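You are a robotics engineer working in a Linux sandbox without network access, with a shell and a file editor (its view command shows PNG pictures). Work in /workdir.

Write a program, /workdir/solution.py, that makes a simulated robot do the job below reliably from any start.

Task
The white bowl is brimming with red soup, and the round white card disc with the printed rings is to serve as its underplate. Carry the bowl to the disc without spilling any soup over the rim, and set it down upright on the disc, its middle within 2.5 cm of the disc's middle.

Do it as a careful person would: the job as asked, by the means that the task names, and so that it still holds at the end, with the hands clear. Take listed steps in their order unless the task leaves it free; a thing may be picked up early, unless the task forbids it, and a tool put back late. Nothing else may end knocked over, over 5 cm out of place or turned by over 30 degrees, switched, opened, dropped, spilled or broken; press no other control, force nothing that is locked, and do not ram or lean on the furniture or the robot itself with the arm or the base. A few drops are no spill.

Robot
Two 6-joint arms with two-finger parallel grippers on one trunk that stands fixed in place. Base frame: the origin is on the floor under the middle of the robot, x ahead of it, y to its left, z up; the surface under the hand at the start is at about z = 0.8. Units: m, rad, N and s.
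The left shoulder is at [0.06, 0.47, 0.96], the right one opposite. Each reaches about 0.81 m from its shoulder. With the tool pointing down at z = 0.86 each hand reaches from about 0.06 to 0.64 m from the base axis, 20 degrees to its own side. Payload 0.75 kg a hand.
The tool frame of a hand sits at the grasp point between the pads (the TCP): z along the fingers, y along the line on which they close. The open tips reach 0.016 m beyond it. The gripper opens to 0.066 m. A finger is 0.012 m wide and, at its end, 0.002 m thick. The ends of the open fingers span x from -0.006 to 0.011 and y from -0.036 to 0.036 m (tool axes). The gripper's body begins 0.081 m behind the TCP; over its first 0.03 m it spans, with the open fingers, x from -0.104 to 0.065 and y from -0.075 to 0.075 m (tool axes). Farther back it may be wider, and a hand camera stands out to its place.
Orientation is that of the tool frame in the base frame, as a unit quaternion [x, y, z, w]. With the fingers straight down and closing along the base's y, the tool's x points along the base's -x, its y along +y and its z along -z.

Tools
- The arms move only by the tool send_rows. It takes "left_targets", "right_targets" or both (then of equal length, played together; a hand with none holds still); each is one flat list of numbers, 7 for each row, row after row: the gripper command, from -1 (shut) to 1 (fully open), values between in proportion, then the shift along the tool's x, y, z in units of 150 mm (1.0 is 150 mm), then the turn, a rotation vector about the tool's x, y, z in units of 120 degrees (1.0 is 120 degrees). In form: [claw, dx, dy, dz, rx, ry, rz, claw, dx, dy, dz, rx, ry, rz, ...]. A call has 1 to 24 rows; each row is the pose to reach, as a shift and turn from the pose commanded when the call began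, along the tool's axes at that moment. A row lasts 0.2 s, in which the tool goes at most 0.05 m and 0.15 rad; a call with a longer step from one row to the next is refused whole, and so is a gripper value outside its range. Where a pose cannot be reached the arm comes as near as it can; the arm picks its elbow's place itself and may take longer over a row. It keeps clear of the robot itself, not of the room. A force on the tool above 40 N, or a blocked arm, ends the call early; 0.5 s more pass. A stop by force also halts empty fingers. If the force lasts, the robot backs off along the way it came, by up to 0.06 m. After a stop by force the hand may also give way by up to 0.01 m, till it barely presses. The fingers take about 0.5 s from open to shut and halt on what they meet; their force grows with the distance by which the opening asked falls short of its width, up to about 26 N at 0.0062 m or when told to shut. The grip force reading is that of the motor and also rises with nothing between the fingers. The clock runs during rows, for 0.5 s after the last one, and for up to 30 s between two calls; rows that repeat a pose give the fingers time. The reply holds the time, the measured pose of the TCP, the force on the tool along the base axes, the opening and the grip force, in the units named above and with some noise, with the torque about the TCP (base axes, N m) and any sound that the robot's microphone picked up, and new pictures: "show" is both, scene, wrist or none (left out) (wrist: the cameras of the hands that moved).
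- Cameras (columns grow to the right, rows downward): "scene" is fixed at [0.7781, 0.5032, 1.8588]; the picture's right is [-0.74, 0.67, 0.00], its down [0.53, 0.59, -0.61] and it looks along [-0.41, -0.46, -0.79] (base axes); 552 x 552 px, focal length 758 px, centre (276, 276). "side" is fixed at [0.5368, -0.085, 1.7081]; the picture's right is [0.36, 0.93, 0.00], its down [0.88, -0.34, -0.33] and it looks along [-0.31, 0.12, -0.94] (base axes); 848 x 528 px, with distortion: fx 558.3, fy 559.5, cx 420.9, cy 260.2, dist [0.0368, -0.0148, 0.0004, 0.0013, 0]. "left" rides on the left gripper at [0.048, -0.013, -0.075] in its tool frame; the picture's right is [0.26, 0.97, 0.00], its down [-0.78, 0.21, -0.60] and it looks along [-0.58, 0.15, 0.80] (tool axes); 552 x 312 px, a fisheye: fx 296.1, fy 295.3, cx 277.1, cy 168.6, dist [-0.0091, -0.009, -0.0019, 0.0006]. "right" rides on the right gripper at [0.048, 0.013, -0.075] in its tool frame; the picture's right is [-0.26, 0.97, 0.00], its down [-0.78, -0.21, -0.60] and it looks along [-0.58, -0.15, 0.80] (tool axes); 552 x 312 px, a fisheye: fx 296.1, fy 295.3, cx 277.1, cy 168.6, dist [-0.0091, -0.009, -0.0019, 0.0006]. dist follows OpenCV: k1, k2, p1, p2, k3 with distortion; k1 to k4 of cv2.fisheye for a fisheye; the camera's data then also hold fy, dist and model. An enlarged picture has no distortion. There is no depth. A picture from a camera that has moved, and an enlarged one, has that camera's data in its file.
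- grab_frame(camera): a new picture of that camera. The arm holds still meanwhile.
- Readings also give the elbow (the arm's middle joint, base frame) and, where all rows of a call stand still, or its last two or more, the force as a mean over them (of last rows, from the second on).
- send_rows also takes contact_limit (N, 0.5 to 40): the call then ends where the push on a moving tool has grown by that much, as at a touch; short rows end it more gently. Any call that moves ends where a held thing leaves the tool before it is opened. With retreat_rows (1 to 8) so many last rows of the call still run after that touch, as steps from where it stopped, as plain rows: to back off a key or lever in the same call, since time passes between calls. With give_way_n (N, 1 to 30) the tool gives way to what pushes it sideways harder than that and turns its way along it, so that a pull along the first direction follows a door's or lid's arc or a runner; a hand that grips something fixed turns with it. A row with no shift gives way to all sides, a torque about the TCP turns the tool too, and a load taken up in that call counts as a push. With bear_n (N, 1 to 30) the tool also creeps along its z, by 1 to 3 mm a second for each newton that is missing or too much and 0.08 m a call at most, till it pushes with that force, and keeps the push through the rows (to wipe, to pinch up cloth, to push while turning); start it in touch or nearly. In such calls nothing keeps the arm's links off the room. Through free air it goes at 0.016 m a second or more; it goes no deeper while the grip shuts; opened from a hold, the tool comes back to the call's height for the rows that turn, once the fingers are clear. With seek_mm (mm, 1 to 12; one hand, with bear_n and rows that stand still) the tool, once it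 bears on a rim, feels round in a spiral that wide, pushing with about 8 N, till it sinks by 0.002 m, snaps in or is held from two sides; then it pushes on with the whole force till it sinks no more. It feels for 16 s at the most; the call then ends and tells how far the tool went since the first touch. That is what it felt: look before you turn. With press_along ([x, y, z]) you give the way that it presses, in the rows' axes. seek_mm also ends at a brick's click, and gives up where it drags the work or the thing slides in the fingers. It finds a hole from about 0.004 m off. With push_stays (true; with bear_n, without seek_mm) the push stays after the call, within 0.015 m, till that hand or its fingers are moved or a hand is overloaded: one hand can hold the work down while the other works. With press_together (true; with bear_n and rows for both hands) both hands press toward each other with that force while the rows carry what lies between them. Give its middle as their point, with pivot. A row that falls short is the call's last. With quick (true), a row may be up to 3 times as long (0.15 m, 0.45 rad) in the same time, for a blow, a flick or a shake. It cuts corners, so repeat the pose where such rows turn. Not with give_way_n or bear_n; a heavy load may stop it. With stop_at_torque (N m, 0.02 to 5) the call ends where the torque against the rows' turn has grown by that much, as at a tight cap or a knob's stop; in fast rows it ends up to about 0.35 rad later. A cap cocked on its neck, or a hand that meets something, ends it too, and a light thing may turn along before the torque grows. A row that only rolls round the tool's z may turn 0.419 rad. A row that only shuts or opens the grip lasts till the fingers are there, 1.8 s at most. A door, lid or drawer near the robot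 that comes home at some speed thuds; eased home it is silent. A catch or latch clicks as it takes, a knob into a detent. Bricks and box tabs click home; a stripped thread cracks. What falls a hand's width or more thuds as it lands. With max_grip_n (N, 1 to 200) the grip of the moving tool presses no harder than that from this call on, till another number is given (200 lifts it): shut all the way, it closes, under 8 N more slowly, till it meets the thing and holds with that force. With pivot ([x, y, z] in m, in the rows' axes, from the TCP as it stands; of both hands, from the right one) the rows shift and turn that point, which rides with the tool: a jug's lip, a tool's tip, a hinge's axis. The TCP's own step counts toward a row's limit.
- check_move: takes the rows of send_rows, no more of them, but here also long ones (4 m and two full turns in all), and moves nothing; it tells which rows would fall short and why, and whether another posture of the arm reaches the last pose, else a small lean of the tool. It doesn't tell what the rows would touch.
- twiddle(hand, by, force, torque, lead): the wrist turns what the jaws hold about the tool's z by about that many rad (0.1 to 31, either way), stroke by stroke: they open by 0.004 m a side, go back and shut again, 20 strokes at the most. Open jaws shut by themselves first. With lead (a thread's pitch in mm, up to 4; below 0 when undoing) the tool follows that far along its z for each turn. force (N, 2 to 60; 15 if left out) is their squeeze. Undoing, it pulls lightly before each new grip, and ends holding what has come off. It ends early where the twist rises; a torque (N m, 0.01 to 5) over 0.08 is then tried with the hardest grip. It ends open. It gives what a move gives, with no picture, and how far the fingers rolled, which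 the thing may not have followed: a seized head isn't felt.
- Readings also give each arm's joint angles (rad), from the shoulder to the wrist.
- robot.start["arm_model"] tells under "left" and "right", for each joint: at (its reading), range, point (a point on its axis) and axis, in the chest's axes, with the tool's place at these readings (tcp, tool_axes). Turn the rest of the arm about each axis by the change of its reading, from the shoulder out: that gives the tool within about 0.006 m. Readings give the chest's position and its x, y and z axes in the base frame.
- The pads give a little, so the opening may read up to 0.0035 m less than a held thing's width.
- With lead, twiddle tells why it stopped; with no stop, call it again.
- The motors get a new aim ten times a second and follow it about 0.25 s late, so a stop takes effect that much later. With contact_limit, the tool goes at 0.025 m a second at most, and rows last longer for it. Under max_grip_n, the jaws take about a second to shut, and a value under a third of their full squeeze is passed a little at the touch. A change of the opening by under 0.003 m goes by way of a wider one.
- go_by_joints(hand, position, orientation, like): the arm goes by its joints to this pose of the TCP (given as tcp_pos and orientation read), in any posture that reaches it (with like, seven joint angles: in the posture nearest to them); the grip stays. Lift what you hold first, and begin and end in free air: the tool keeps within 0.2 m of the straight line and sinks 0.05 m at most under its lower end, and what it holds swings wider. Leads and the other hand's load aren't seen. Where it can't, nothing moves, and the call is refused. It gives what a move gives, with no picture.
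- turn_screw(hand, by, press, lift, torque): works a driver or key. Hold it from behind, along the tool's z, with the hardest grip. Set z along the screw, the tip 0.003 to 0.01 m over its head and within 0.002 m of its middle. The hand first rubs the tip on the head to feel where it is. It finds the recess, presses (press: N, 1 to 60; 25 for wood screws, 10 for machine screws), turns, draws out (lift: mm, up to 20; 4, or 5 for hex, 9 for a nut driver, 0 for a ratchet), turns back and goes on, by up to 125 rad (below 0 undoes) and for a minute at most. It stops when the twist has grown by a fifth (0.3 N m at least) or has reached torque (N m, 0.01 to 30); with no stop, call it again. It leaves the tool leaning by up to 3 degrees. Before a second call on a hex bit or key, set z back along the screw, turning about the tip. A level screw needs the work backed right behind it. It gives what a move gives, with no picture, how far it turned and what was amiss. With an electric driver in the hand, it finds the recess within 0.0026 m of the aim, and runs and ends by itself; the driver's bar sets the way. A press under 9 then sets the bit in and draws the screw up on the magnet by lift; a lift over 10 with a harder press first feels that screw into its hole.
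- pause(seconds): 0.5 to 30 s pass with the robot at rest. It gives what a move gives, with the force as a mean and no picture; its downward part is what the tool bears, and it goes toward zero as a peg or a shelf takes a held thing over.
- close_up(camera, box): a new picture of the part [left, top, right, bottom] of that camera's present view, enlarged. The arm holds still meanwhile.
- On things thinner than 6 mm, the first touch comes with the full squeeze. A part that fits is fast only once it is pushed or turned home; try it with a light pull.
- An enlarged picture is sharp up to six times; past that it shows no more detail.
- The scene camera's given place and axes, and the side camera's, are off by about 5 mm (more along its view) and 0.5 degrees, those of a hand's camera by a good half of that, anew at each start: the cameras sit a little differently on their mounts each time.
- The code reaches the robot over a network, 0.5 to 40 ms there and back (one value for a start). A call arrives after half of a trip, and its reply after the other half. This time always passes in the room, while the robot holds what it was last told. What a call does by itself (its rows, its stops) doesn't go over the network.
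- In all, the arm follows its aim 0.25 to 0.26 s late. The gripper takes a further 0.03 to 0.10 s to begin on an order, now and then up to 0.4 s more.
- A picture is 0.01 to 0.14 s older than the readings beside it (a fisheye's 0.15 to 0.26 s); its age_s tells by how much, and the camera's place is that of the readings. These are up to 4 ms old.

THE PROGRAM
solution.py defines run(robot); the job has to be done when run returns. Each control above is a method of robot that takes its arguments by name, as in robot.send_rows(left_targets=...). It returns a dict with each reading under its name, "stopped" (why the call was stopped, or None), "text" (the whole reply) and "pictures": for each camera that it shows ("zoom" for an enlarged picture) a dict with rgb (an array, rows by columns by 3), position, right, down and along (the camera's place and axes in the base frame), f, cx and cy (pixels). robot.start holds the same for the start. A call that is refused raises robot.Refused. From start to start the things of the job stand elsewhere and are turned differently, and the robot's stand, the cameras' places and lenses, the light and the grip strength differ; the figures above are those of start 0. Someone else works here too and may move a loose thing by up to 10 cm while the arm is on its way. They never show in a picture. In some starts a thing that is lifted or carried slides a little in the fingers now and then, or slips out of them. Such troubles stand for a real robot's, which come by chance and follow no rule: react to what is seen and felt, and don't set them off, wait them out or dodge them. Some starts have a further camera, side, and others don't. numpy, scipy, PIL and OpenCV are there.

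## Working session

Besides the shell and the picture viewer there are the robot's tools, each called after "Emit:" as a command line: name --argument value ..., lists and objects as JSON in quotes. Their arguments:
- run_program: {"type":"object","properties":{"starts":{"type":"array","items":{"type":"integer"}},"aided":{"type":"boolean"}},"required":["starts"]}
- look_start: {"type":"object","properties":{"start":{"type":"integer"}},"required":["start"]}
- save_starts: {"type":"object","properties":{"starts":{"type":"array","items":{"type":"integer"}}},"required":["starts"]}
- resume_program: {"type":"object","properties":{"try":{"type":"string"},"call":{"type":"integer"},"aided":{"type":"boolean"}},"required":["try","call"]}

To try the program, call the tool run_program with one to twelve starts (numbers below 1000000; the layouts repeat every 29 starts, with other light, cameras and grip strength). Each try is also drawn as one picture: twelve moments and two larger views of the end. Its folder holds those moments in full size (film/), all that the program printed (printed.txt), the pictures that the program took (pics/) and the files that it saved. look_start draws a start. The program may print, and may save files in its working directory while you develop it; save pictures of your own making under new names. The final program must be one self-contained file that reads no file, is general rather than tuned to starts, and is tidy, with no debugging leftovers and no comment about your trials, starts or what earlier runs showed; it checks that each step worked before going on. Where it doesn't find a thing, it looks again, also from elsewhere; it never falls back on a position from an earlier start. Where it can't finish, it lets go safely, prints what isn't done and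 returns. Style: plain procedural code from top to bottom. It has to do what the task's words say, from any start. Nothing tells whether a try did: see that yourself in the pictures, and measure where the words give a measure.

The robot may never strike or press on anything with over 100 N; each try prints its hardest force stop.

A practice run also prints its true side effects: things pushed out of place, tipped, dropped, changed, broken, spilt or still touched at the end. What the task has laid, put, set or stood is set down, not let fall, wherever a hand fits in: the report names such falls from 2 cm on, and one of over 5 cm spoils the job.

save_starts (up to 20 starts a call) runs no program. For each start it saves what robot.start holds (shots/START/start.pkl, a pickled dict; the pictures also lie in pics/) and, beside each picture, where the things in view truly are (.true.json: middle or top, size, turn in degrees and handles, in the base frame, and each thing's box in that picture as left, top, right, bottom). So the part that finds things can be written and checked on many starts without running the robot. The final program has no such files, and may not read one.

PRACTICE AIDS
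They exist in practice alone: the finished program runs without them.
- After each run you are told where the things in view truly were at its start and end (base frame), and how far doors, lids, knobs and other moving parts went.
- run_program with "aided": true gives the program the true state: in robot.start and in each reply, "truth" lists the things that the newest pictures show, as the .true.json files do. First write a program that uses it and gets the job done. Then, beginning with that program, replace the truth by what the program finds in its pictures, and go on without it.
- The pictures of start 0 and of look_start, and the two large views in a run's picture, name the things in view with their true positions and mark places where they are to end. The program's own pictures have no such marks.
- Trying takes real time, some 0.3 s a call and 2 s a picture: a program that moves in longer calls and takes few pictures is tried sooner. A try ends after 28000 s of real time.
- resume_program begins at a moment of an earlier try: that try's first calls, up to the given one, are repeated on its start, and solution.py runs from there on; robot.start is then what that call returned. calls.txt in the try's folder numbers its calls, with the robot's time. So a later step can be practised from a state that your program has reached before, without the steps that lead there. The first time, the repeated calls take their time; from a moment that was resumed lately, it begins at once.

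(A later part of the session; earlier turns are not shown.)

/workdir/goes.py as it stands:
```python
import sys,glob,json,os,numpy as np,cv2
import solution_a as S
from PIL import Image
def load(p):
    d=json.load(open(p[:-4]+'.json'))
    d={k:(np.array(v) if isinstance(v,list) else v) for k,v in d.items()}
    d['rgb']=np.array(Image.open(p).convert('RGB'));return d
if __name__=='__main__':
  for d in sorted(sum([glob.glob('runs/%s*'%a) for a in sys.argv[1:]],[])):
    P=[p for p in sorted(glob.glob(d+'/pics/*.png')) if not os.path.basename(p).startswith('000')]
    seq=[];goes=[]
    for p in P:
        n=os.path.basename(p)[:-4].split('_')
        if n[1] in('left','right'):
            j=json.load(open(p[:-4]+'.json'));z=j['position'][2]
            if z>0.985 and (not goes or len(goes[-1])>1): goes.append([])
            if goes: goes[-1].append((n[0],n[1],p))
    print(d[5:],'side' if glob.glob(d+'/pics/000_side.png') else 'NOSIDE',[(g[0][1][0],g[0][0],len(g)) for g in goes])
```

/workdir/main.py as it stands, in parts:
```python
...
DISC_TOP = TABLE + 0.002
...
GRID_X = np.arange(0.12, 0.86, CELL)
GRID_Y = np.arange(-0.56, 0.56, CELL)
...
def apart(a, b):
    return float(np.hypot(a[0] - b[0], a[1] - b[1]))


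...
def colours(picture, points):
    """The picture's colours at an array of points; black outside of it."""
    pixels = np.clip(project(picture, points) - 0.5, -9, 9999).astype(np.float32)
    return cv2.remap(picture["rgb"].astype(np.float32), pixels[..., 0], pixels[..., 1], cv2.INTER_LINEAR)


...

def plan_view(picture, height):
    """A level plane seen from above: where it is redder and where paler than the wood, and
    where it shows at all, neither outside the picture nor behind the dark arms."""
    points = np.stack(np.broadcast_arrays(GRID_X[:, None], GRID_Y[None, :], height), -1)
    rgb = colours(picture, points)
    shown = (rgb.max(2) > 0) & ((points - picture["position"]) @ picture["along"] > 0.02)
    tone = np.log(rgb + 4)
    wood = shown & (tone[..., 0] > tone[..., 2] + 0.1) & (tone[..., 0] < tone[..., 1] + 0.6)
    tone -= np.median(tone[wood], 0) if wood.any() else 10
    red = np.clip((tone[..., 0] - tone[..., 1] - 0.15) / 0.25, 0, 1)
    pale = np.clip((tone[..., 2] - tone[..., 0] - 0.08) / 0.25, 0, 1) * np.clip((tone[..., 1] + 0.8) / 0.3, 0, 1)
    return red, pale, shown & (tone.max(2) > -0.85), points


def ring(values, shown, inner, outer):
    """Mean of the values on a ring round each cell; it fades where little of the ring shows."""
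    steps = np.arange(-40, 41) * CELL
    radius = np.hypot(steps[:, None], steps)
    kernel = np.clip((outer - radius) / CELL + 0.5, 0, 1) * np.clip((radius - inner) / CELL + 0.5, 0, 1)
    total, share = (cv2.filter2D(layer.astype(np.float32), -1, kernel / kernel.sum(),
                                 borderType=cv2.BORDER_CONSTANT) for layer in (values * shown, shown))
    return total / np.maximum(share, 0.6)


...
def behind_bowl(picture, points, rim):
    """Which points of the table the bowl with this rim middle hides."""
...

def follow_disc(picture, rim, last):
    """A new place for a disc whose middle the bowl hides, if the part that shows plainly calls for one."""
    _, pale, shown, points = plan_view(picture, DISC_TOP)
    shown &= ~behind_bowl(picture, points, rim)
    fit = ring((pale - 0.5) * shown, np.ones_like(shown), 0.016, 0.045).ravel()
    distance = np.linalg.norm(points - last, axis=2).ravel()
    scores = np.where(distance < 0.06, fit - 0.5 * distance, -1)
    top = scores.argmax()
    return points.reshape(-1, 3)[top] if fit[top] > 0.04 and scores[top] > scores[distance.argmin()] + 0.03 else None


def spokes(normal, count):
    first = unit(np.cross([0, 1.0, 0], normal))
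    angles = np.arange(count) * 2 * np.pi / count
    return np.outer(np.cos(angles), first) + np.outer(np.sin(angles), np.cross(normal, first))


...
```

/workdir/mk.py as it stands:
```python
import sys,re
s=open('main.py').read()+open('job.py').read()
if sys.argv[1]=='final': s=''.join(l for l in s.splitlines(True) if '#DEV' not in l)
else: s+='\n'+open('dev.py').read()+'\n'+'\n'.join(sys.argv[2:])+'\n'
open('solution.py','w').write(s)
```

```bash
cd /workdir && cat job.py
```

```text
# ---------------------------------------------------------------- keeping track

def look_round(robot, sights, held=None, lifted=0.0, also=()):
    """Note in 'sights' where each camera sees bowl and disc. A held bowl tells each camera's
    'shift' against the hand. Returns whether the disc's middle was seen."""
    seen = False
    for camera in [name for name in ("scene", "side") if name in robot.start["pictures"]] + list(also):
        sight = sights.setdefault(camera, {"bowl": None, "disc": None, "shift": np.zeros(3)})
        picture = grab(robot, camera)
        score, rim = find_bowl(picture, TABLE + BOWL_HEIGHT + lifted)
        dev_bowl = (score, rim)  #DEV
        sight["bowl"] = rim = rim if score > SURE_SCORE else None
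        if held is not None:
            if rim is not None and apart(rim, held + sight["shift"]) < 0.03:
                sight["shift"] = rim - held
            rim = np.r_[(held + sight["shift"])[:2], TABLE + BOWL_HEIGHT + lifted]
        score, disc = find_disc(picture, rim)
        report_look(robot, camera, dev_bowl, (score, disc), sight)  #DEV
        if score > SURE_SCORE:
            seen = True
        elif sight["bowl"] is not None and sight["disc"] is not None and apart(sight["bowl"], sight["disc"]) < 0.11:
            disc = follow_disc(picture, sight["bowl"], sight["disc"])
            if disc is not None: say("FOLLOWED", camera, ((disc - sight["disc"]) * 1e3).round())  #DEV
        else:
            disc = None
        if disc is not None:
            if any(other["disc"] is not None and apart(disc, other["disc"]) > (0.015 if other is sight else 0.04)
                   for other in sights.values()):
                forget(sights, "disc")
            sight["disc"] = disc
    return seen


def forget(sights, thing):
    for sight in sights.values():
        sight[thing] = None


def place_of(sights, thing):
    """Where the hand would find the thing, or None. Cameras whose shift is known go first."""
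    known = [sight for sight in sights.values() if sight[thing] is not None]
    known = [sight for sight in known if sight["shift"].any()] or known
    return np.mean([sight[thing] - sight["shift"] for sight in known], 0) if known else None


def survey(hands, sights):
    """Find bowl and disc with the hands out of the way, and what is missing from other places.
    A disc that the bowl now covers counts as lying where it was last seen."""
    robot = hands[0]["robot"]
    for hand in hands:
        park(hand)
    forget(sights, "bowl")
    seen = look_round(robot, sights)
    for ahead, hand in [(ahead, hand) for ahead in (0.32, 0.2, 0.42) for hand in hands]:
        bowl, disc = place_of(sights, "bowl"), place_of(sights, "disc")
        if bowl is not None and disc is not None and (seen or apart(bowl, disc) < 0.07):
            return bowl, disc
        glide(hand, np.array([ahead, 0.1 * hand["sign"], 1.1]), FINGERS_DOWN, 0.13)
        seen |= look_round(robot, sights, also=[hand["side"]])
        park(hand)
    return place_of(sights, "bowl"), place_of(sights, "disc") if seen else None


# ---------------------------------------------------------------- taking hold

def pinch_pose(hand, bowl, lean=0.0):
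    """The tool's pose with a finger on either side of the wall, where it faces the hand's shoulder."""
    back = turn(UP * bearing(bowl["centre"], hand["shoulder"]))[:, 0]
    along = -np.cos(FLARE) * UP - np.sin(FLARE) * back
    closing = hand["sign"] * (np.cos(FLARE) * back - np.sin(FLARE) * UP)
    level = turn(between(UP, bowl["normal"]))
    wall = bowl["centre"] + level @ (PINCH_RADIUS * back + PINCH_DEPTH / 2 * along)
    rotation = level @ np.stack([np.cross(closing, along), closing, along], 1) @ turn([-hand["sign"] * lean, 0, 0])
    return wall - rotation @ PAD, rotation


def look_at_standing(hand, bowl):
    """The standing bowl as the hand's camera sees it, or None if it is not near that place."""
    picture = grab(hand["robot"], hand["side"])
    score, place = find_bowl(picture, bowl["centre"][2])
    if score > 0.3 and apart(place, bowl["centre"]) > 0.05:
        return None
    guesses = [bowl, {**bowl, "centre": place}] if score > 0.3 else [bowl]
    fits = [fit_bowl(picture, guess, (0.02, 0.05, 0.01, 0.0002), (0.016, 0.008, 0.004, 0.002)) for guess in guesses]
    say("standing", round(score, 2), place.round(3), [f and (f["soup_points"], f["rim_points"]) for f in fits])  #DEV
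    return best_fit(fits, 15)


def best_fit(fits, least):
    fits = [fit for fit in fits if fit and min(fit["soup_points"], fit["rim_points"]) >= least]
    return max(fits, key=lambda fit: fit["soup_points"] + fit["rim_points"], default=None)


def straddle(hand, place):
    """Bring the open fingers down over the wall, looking on the way. Returns the bowl, or None."""
    bowl = {"centre": place, "normal": UP, "up": UP, "depth": SOUP_DEPTH}
    set_opening(hand, 0.066)
    for height, speed, allowed in ((0.10, 0.13, 0.05), (0.045, 0.05, 0.015)):
        position, rotation = pinch_pose(hand, bowl)
        if not glide(hand, position - height * rotation[:, 2], rotation, speed):
            return None
        expected, bowl = bowl["centre"], look_at_standing(hand, bowl)
        report("h%.0f" % (height * 1e3), hand, bowl)  #DEV
        if bowl is None or apart(expected, bowl["centre"]) > allowed:
            return None

    set_opening(hand, 0.032)
    lean = np.clip((PLACE_REACH - apart(bowl["centre"], hand["shoulder"])) / WRIST, 0, LEAN)
    for attempt in range(4):
        goal = inverse(hand, *pinch_pose(hand, bowl, lean), hand["angles"])
        if not sweep(hand, goal, 0.03):
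            return None
        expected, bowl = bowl["centre"], look_at_standing(hand, bowl)
        report("down", hand, bowl)  #DEV
        if bowl is None or apart(expected, bowl["centre"]) > 0.01:
            return None
        position, rotation = pinch_pose(hand, bowl, lean)
        miss = np.abs(rotation.T @ (position - hand["position"]))
        if np.all(miss < np.array([0.003, 0.0018, 0.0025]) + 0.0005 * attempt):
            return bowl
    return None


def squeeze(hand, bowl):
    """Grip the wall without wrenching the bowl round: touch it lightly with the fingers steeper than
    the wall, which presses it to the table, then lay the pads on and tighten little by little."""
    set_opening(hand, 0.016)
    set_opening(hand, 0, rows=2, max_grip_n=3)
    report("touch", hand, None, look=True)  #DEV
    rotation = pinch_pose(hand, bowl)[1]
    position = hand["position"] + (hand["rotation"] - rotation) @ PAD
    goal = inverse(hand, position, rotation, hand["angles"])
    if not sweep(hand, goal, 0.015):
        sweep(hand, goal, 0.015)
    report("laid", hand, None, look=True)  #DEV
    for force in (5, 7, 9, 12, 16, 200):
        set_opening(hand, 0, rows=2, max_grip_n=force)
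    note_seat(hand, bowl)


def holds(hand):
    reply, side = hand["reply"], hand["side"]
    return 0.002 < reply[side + "_opening"] < 0.008 and reply[side + "_finger_force"] > 10


# ---------------------------------------------------------------- carrying

def note_seat(hand, bowl):
    """Note where the bowl sits in the hand."""
    hand["seat"] = hand["rotation"].T @ (bowl["centre"] - hand["position"])
    hand["seat_normal"] = hand["rotation"].T @ bowl["normal"]


def look_at_held(hand, bowl):
    """The held bowl once the soup lies still; where the picture fails, the bowl as last seen in the hand."""
    guess = {**bowl, "centre": hand["position"] + hand["rotation"] @ hand["seat"],
             "normal": hand["rotation"] @ hand["seat_normal"]}
    fits = []
    for _ in range(3):
        play(hand, [hand["command"]] * 2)
        picture = grab(hand["robot"], hand["side"])
        fits.append(fit_bowl(picture, guess, (0.003, 0.02, 0.05, 1e-5), (0.012, 0.005, 0.002)))
        if best_fit(fits, 24):
            break
        fits.append(fit_bowl(picture, guess, (0.015, 0.08, 0.05, 1e-5), (0.02, 0.01, 0.005, 0.002)))
    if len(fits) > 1: say("refits", [f and (f["soup_points"], f["rim_points"]) for f in fits])  #DEV
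    bowl = best_fit(fits, 24) or best_fit(fits, 14) or guess
    note_seat(hand, bowl)
    return bowl


def levelled(hand, bowl):
    """The tool's rotation that brings the rim level with the soup."""
    fix = between(bowl["normal"], bowl["up"])
    size = np.linalg.norm(fix)
    return turn(fix * np.clip(1 - np.radians(0.25) / max(size, 1e-9), 0, 0.85)) @ hand["rotation"]


def nudge(hand, bowl, rise, level=True):
    """Raise or lower the bowl a little by one joint alone, levelling it about the wrist.
    That joint is the shoulder, but a stretched arm lifts by the elbow."""
    rotation = levelled(hand, bowl) if level else hand["rotation"]
    left = rise - ((rotation - hand["rotation"]) @ (hand["seat"] + WRIST * UP))[2]
    goal = hand["angles"].copy()
    if left * rise > 0:
        joint = ELBOW if rise > 0 and stretched(hand, goal) else SHOULDER
        motion = forward(hand, goal)[2][:, joint]
        goal[joint] += left / (motion[:3] - np.cross(motion[3:], WRIST * hand["rotation"][:, 2]))[2]
    sweep(hand, with_rotation(hand, goal, rotation), 0.008, -np.sign(rise))
    return look_at_held(hand, bowl)


def carry_step(hand, bowl, goal):
    """Move the bowl a short way toward the goal, level and straight ahead of the wrist."""
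    centre = bowl["centre"]
    share = 1 / np.ceil(apart(centre, goal) / CARRY_STEP)
    level = levelled(hand, bowl)
    while True:
        target = np.r_[(centre + share * (goal - centre))[:2], goal[2]]
        ahead = level @ (hand["seat"] + WRIST * UP)
        off_line = (bearing(hand["shoulder"], target) - bearing((0, 0), ahead) + np.pi) % (2 * np.pi) - np.pi
        yaw = turn(UP * np.clip(off_line, -0.17, 0.17))
        rotation = yaw @ level
        position = target - rotation @ hand["seat"]
        angles = inverse(hand, position, rotation, hand["angles"])
        if not strains(hand, angles) or abs(angles[ELBOW] - hand["angles"][ELBOW]) < np.radians(6) or share < 0.02:
            break
        share *= 0.8
    glide(hand, position, rotation, 0.025)
    return look_at_held(hand, {**bowl, "up": yaw @ bowl["up"]})


def handover_place(hand, other, bowl, disc):
    """Where to set the bowl down for the other hand, or None if this hand is to finish."""
    reach = apart(disc, hand["shoulder"])
    if reach < PLACE_REACH or apart(disc, other["shoulder"]) > reach - 0.015:
        return None
    points = np.stack(np.meshgrid(np.arange(0.28, 0.5, 0.01), np.arange(-0.2, 0.2, 0.01)), -1).reshape(-1, 2)
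    from_bowl, from_disc, giving, taking = (np.linalg.norm(points - place[:2], axis=1)
                                            for place in (bowl, disc, hand["shoulder"], other["shoulder"]))
    stretch = np.maximum(giving, taking)
    cost = from_bowl + from_disc + 0.7 * stretch
    cost += 10 * (np.maximum(stretch - EASY_REACH, 0) + np.maximum(0.13 - from_disc, 0))
    return points[cost.argmin()]


def within_reach(hand, place):
    shoulder = hand["shoulder"][:2]
    return shoulder + (place[:2] - shoulder) * min(1, FULL_REACH / apart(place, shoulder))


def carry(hand, other, bowl, floor, sights):
    """Lift the bowl and take it over the disc, or to the other hand, watching the disc on the way.
    'floor' is the rim's height while the bowl stands. It ends early where the grip gives
    or the arm is stopped again and again."""
    first_seat, planned, stop, bearing_load = hand["seat"], None, None, False
    hand["loaded"], hand["stops"] = True, 0
    for _ in range(60):
        if not holds(hand) or np.linalg.norm((hand["seat"] - first_seat)[1:]) > 0.008 or hand["stops"] > 2:
            say("GRIP GAVE")  #DEV
            break
        height = bowl["centre"][2] - floor
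        if height < (0.7 if planned is None else 0.5) * CARRY_HEIGHT or not bearing_load:
            before = hand["angles"]
            bowl = nudge(hand, bowl, 0.003)
            joint = ELBOW if stretched(hand, before) else SHOULDER
            bearing_load = before[joint] - hand["angles"][joint] > 0.001 or height > CARRY_HEIGHT
            report("lift", hand, bowl, True)  #DEV
            continue
        if planned is None:
            hand["lag"][:, ELBOW] += LOADED_LAG[ELBOW]
        look_round(hand["robot"], sights, bowl["centre"], height)
        disc = place_of(sights, "disc")
        if planned is None or apart(disc, planned) > 0.02:
            planned, stop = disc, handover_place(hand, other, bowl["centre"], disc)
            say("plan", planned.round(3), stop)  #DEV
        goal = within_reach(hand, disc) if stop is None else stop
        if apart(bowl["centre"], goal) < (0.006 if stop is None else 0.015):
            break
        bowl = carry_step(hand, bowl, np.r_[goal, floor + CARRY_HEIGHT])
        report("carry", hand, bowl, True)  #DEV
    return bowl


def set_down(hand, bowl, floor):
    """Lower the bowl till it sinks no more."""
    stalls = 0
    for _ in range(20):
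        height = bowl["centre"][2] - floor
        if not holds(hand) or stalls >= (2 if height < 0.005 else 3) or height < -0.015:
            break
        before = bowl["centre"][2]
        bowl = nudge(hand, bowl, -0.003, level=stalls == 0)
        report("lower", hand, bowl, True)  #DEV
        stalls = stalls + 1 if before - bowl["centre"][2] < 0.001 else 0


def let_go(hand):
    """Ease the grip, open the fingers and draw them up out of the bowl."""
    if hand["claw"] == -1:
        for force in (14, 5):
            set_opening(hand, 0, max_grip_n=force)
        set_opening(hand, 0.012, rows=2)
        report("open", hand, None, True, look=True)  #DEV
        set_opening(hand, 0.030)
    hand["loaded"] = False
    hand["lag"] = LAG.copy()
    back = turn(UP * bearing(hand["position"], hand["shoulder"]))[:, 0]
    for way, speed in ((0.02 * (UP - hand["rotation"][:, 2]), 0.03), (0.06 * UP + 0.02 * back, 0.08)):
        glide(hand, hand["position"] + way, hand["rotation"], speed)


# ---------------------------------------------------------------- the job

def choose_hands(hands, bowl, disc):
    """The hand that is to take the bowl, then the other one."""
    def stretch(hand):
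        pick = apart(bowl, hand["shoulder"])
        return 1 + pick if pick > PICK_REACH else max(pick + 0.015, apart(disc, hand["shoulder"]))
    return sorted(hands, key=stretch)


def move_bowl(hand, other, place, sights):
    """One go with one hand: take the bowl, carry it as far as goes well, set it down and let go."""
    bowl = straddle(hand, place)
    if bowl is not None:
        floor = bowl["centre"][2]
        for sight in sights.values():
            if sight["bowl"] is not None and apart(sight["bowl"], bowl["centre"]) < 0.03:
                sight["shift"] = sight["bowl"] - bowl["centre"]
        squeeze(hand, bowl)
        bowl = look_at_held(hand, bowl)
        report("held", hand, bowl, True)  #DEV
        set_down(hand, carry(hand, other, bowl, floor, sights), floor)
    let_go(hand)


def run(robot):
    hands = [new_hand(robot, side) for side in ("left", "right")]
    sights = {}
    for goes_left in range(8, -1, -1):
        bowl, disc = survey(hands, sights)
        if bowl is None or disc is None:
            print("Not done: the", "bowl" if bowl is None else "disc", "is nowhere to be seen.")
            return
        miss = apart(bowl, disc)
        say("SURVEY", bowl.round(3), disc.round(3), "miss %.1f" % (miss * 1e3))  #DEV
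        hand, other = choose_hands(hands, bowl, disc)
        reach = apart(bowl, hand["shoulder"])
        if miss < (0.015 if reach < PICK_REACH else 0.021):
            print(f"The bowl stands on the disc, about {miss * 1000:.0f} mm from its middle.")
            return
        if goes_left == 0 or reach > FULL_REACH + 0.01:
            break
        move_bowl(hand, other, bowl, sights)
    print(f"Not done: the bowl stands {miss * 100:.1f} cm from the disc's middle.")
```

```bash
cd /workdir && cat fol6.py; echo ------; cat fol7.py; ls runs | tail -20
```

```text
import numpy as np,final_b as S,pickle,os,sys
C=pickle.load(open('fol4.pkl','rb'))
def follow(c,last,lam,dark,bias=0.5):
    t=c['tone'];pts=c['pts']
    pale=np.clip((t[...,2]-t[...,0]-0.08)/0.25,0,1)
    shown=(c['rgb'].max(2)>0)&(t.max(2)>dark)&~S.behind_bowl({'position':c['eye']},pts,c['rim'])
    fit=S.ring((pale-bias)*shown,np.ones_like(shown),0.016,0.045).ravel()
    d=np.linalg.norm(pts-last,axis=2).ravel();sc=np.where(d<0.06,fit-lam*d,-1);top=sc.argmax()
    return pts.reshape(-1,3)[top],fit[top],sc[top]-sc[d.argmin()]
for lam,dark in((0.5,-0.85),(0.25,-0.85)):
  print('lam',lam,'dark',dark)
  for fin in(True,False):
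    A=[]
    for c in C:
        if c['final']!=fin: continue
        n,f,g=follow(c,c['last'],lam,dark);A.append((S.apart(n,c['last'])*1e3,g,f,c['name'],c['cam'],os.path.basename(c['p'])[:3]))
    A.sort(key=lambda a:-a[1]);print(' final' if fin else ' carry',len(A),'; '.join('%.0fmm g%.3f f%.3f %s %s %s'%a for a in A[:9]))
  B=[]
  for c in C:
    off=S.apart(c['rim'],c['last'])
    if not c['final'] and 0.016<off<0.035:
        n,f,g=follow(c,np.r_[c['rim'][:2],S.DISC_TOP],lam,dark);B.append((off*1e3,S.apart(n,c['rim'])*1e3,S.apart(n,c['last'])*1e3,g,c['cam'][:2]))
  print(' truly off (off>est/err gain):',' '.join('%.0f>%.0f/%.0f g%.3f%s'%b for b in sorted(B)[::2]))
------
exec(open('fol6.py').read().split('for lam,dark')[0])
for lam in(0.5,0.3):
    A=[]
    for c in C:
        if not c['final']: continue
        n,f,g=follow(c,c['last'],lam,-0.85);A.append((S.apart(n,c['last'])*1e3,S.apart(n,c['rim'])*1e3,S.apart(c['last'],c['rim'])*1e3,g,f,c['name'],c['cam']))
    A.sort(reverse=True);print(lam)
    for a in A[:14]: print('  moved %.0f miss %.0f (was %.0f) g%.3f f%.3f %s %s'%a)
    print('  largest miss',' '.join('%.0f(%s)'%(a[1],a[5][4:]) for a in sorted(A,key=lambda a:-a[1])[:8]))
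036_start107
036_start96
036_start97
036_start98
036_start99
037_start104
038_start17
038_start46
038_start68
038_start74
038_start75
038_start79
039_start17
040_start17
041_start104
041_start133
041_start162
041_start17
041_start75
041_start79
```

```bash
cd /workdir && cp main.py main_c0.py && cp job.py job_c0.py && python3 - <<'E'
s=open('main.py').read()
old=s[s.index('def plan_view('):s.index('def ring(')]
new='''def plan_view(picture, height, in_shade=False):
    """A level plane seen from above: where it is redder and where paler than the wood (in shade too,
    if asked), and where it shows at all, neither outside the picture nor behind the dark arms."""
    points = np.stack(np.broadcast_arrays(GRID_X[:, None], GRID_Y[None, :], height), -1)
    rgb = colours(picture, points)
    shown = (rgb.max(2) > 0) & ((points - picture["position"]) @ picture["along"] > 0.02)
    tone = np.log(rgb + 4)
    wood = shown & (tone[..., 0] > tone[..., 2] + 0.1) & (tone[..., 0] < tone[..., 1] + 0.6)
    tone -= np.median(tone[wood], 0) if wood.any() else 10
    red = np.clip((tone[..., 0] - tone[..., 1] - 0.15) / 0.25, 0, 1)
    pale = np.clip((tone[..., 2] - tone[..., 0] - 0.08) / 0.25, 0, 1)
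    if not in_shade:
        pale *= np.clip((tone[..., 1] + 0.8) / 0.3, 0, 1)
    return red, pale, shown & (tone.max(2) > -0.85), points


'''
s=s.replace(old,new)
old=s[s.index('def follow_disc('):s.index('def spokes(')]
new='''def follow_disc(picture, rim, last, hands_clear):
    """A new place for a disc whose middle the bowl hides, if the part that shows calls for one.
    A hand nearby can pass for a shaded part of the disc, so then it takes plainer signs."""
    _, pale, shown, points = plan_view(picture, DISC_TOP, in_shade=hands_clear)
    shown &= ~behind_bowl(picture, points, rim)
    fit = ring((pale - 0.5) * shown, np.ones_like(shown), 0.016, 0.045).ravel()
    distance = np.linalg.norm(points - last, axis=2).ravel()
    scores = np.where(distance < 0.06, fit - 0.5 * distance, -1)
    top = scores.argmax()
    gain = scores[top] - scores[distance.argmin()]
    moved = gain > 0.012 if hands_clear else gain > 0.03 and fit[top] > 0.04
    return points.reshape(-1, 3)[top] if moved else None


'''
s=s.replace(old,new)
open('main.py','w').write(s)
j=open('job.py').read()
j=j.replace('disc = follow_disc(picture, sight["bowl"], sight["disc"])','disc = follow_disc(picture, sight["bowl"], sight["disc"], held is None and not also)')
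open('job.py','w').write(j)
E
python3 mk.py final && cp solution.py final_c.py && grep -n "DEV\|say(\|report(\|open(" solution.py; python3 -m pyflakes solution.py 2>/dev/null; cat fol4.py | head -60
```

```text
import numpy as np,final_b as S,pickle,os
from goes import load
D=pickle.load(open('fol3.pkl','rb'));C=[]
for name,cam,p,final,rim,last in D:
    P=load(p)
    pts=np.stack(np.broadcast_arrays(S.GRID_X[:,None],S.GRID_Y[None,:],S.DISC_TOP),-1)
    rgb=S.colours(P,pts);shown=rgb.max(2)>0;tone=np.log(rgb+4)
    wood=shown&(tone[...,0]>tone[...,2]+0.1)&(tone[...,0]<tone[...,1]+0.6);tone-=np.median(tone[wood],0)
    a=int((last[0]-S.GRID_X[0])/S.CELL);b=int((last[1]-S.GRID_Y[0])/S.CELL);sl=np.s_[a-60:a+60,b-60:b+60]
    C.append(dict(name=name,cam=cam,p=p,final=final,rim=rim,last=last,rgb=rgb[sl].copy(),tone=tone[sl].copy(),pts=pts[sl].astype(np.float32),eye=P['position']))
pickle.dump(C,open('fol4.pkl','wb'))
```

```bash
cd /workdir && cat > fol8.py <<'E'
import numpy as np,final_c as S,pickle
from goes import load
D=pickle.load(open('fol3.pkl','rb'));n=[0,0]
for name,cam,p,final,rim,last in D:
    P=load(p);n[int(final)]+=1
    r=S.follow_disc(P,rim,last,final)
    if r is not None: print(name,cam,final,'moved %.0f miss %.0f'%(S.apart(r,last)*1e3,S.apart(r,rim)*1e3))
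print(n)
E
time python3 fol8.py
```

```text
031_start62 scene True moved 4 miss 1
031_start64 scene True moved 5 miss 2
031_start65 scene True moved 6 miss 5
031_start67 scene True moved 7 miss 6
032_start74 scene False moved 7 miss 21
032_start74 side False moved 9 miss 36
032_start74 side False moved 8 miss 43
032_start81 scene True moved 3 miss 3
032_start83 scene True moved 7 miss 5
035_start88 scene True moved 4 miss 1
035_start90 scene True moved 3 miss 7
035_start91 scene True moved 6 miss 4
035_start92 scene True moved 5 miss 3
035_start93 scene True moved 3 miss 4
035_start94 scene True moved 4 miss 1
035_start95 scene True moved 6 miss 6
036_start100 scene True moved 4 miss 3
036_start101 scene True moved 6 miss 4
036_start103 scene True moved 8 miss 11
036_start104 scene True moved 20 miss 20
036_start104 side True moved 20 miss 20
036_start107 scene True moved 6 miss 9
036_start97 scene True moved 5 miss 6
038_start75 scene False moved 7 miss 22
038_start75 scene False moved 15 miss 20
038_start75 scene False moved 11 miss 13
038_start75 scene True moved 7 miss 5
041_start133 scene True moved 5 miss 11
[299, 117]
real	1m4.384s
user	0m50.882s
sys	0m6.374s
```

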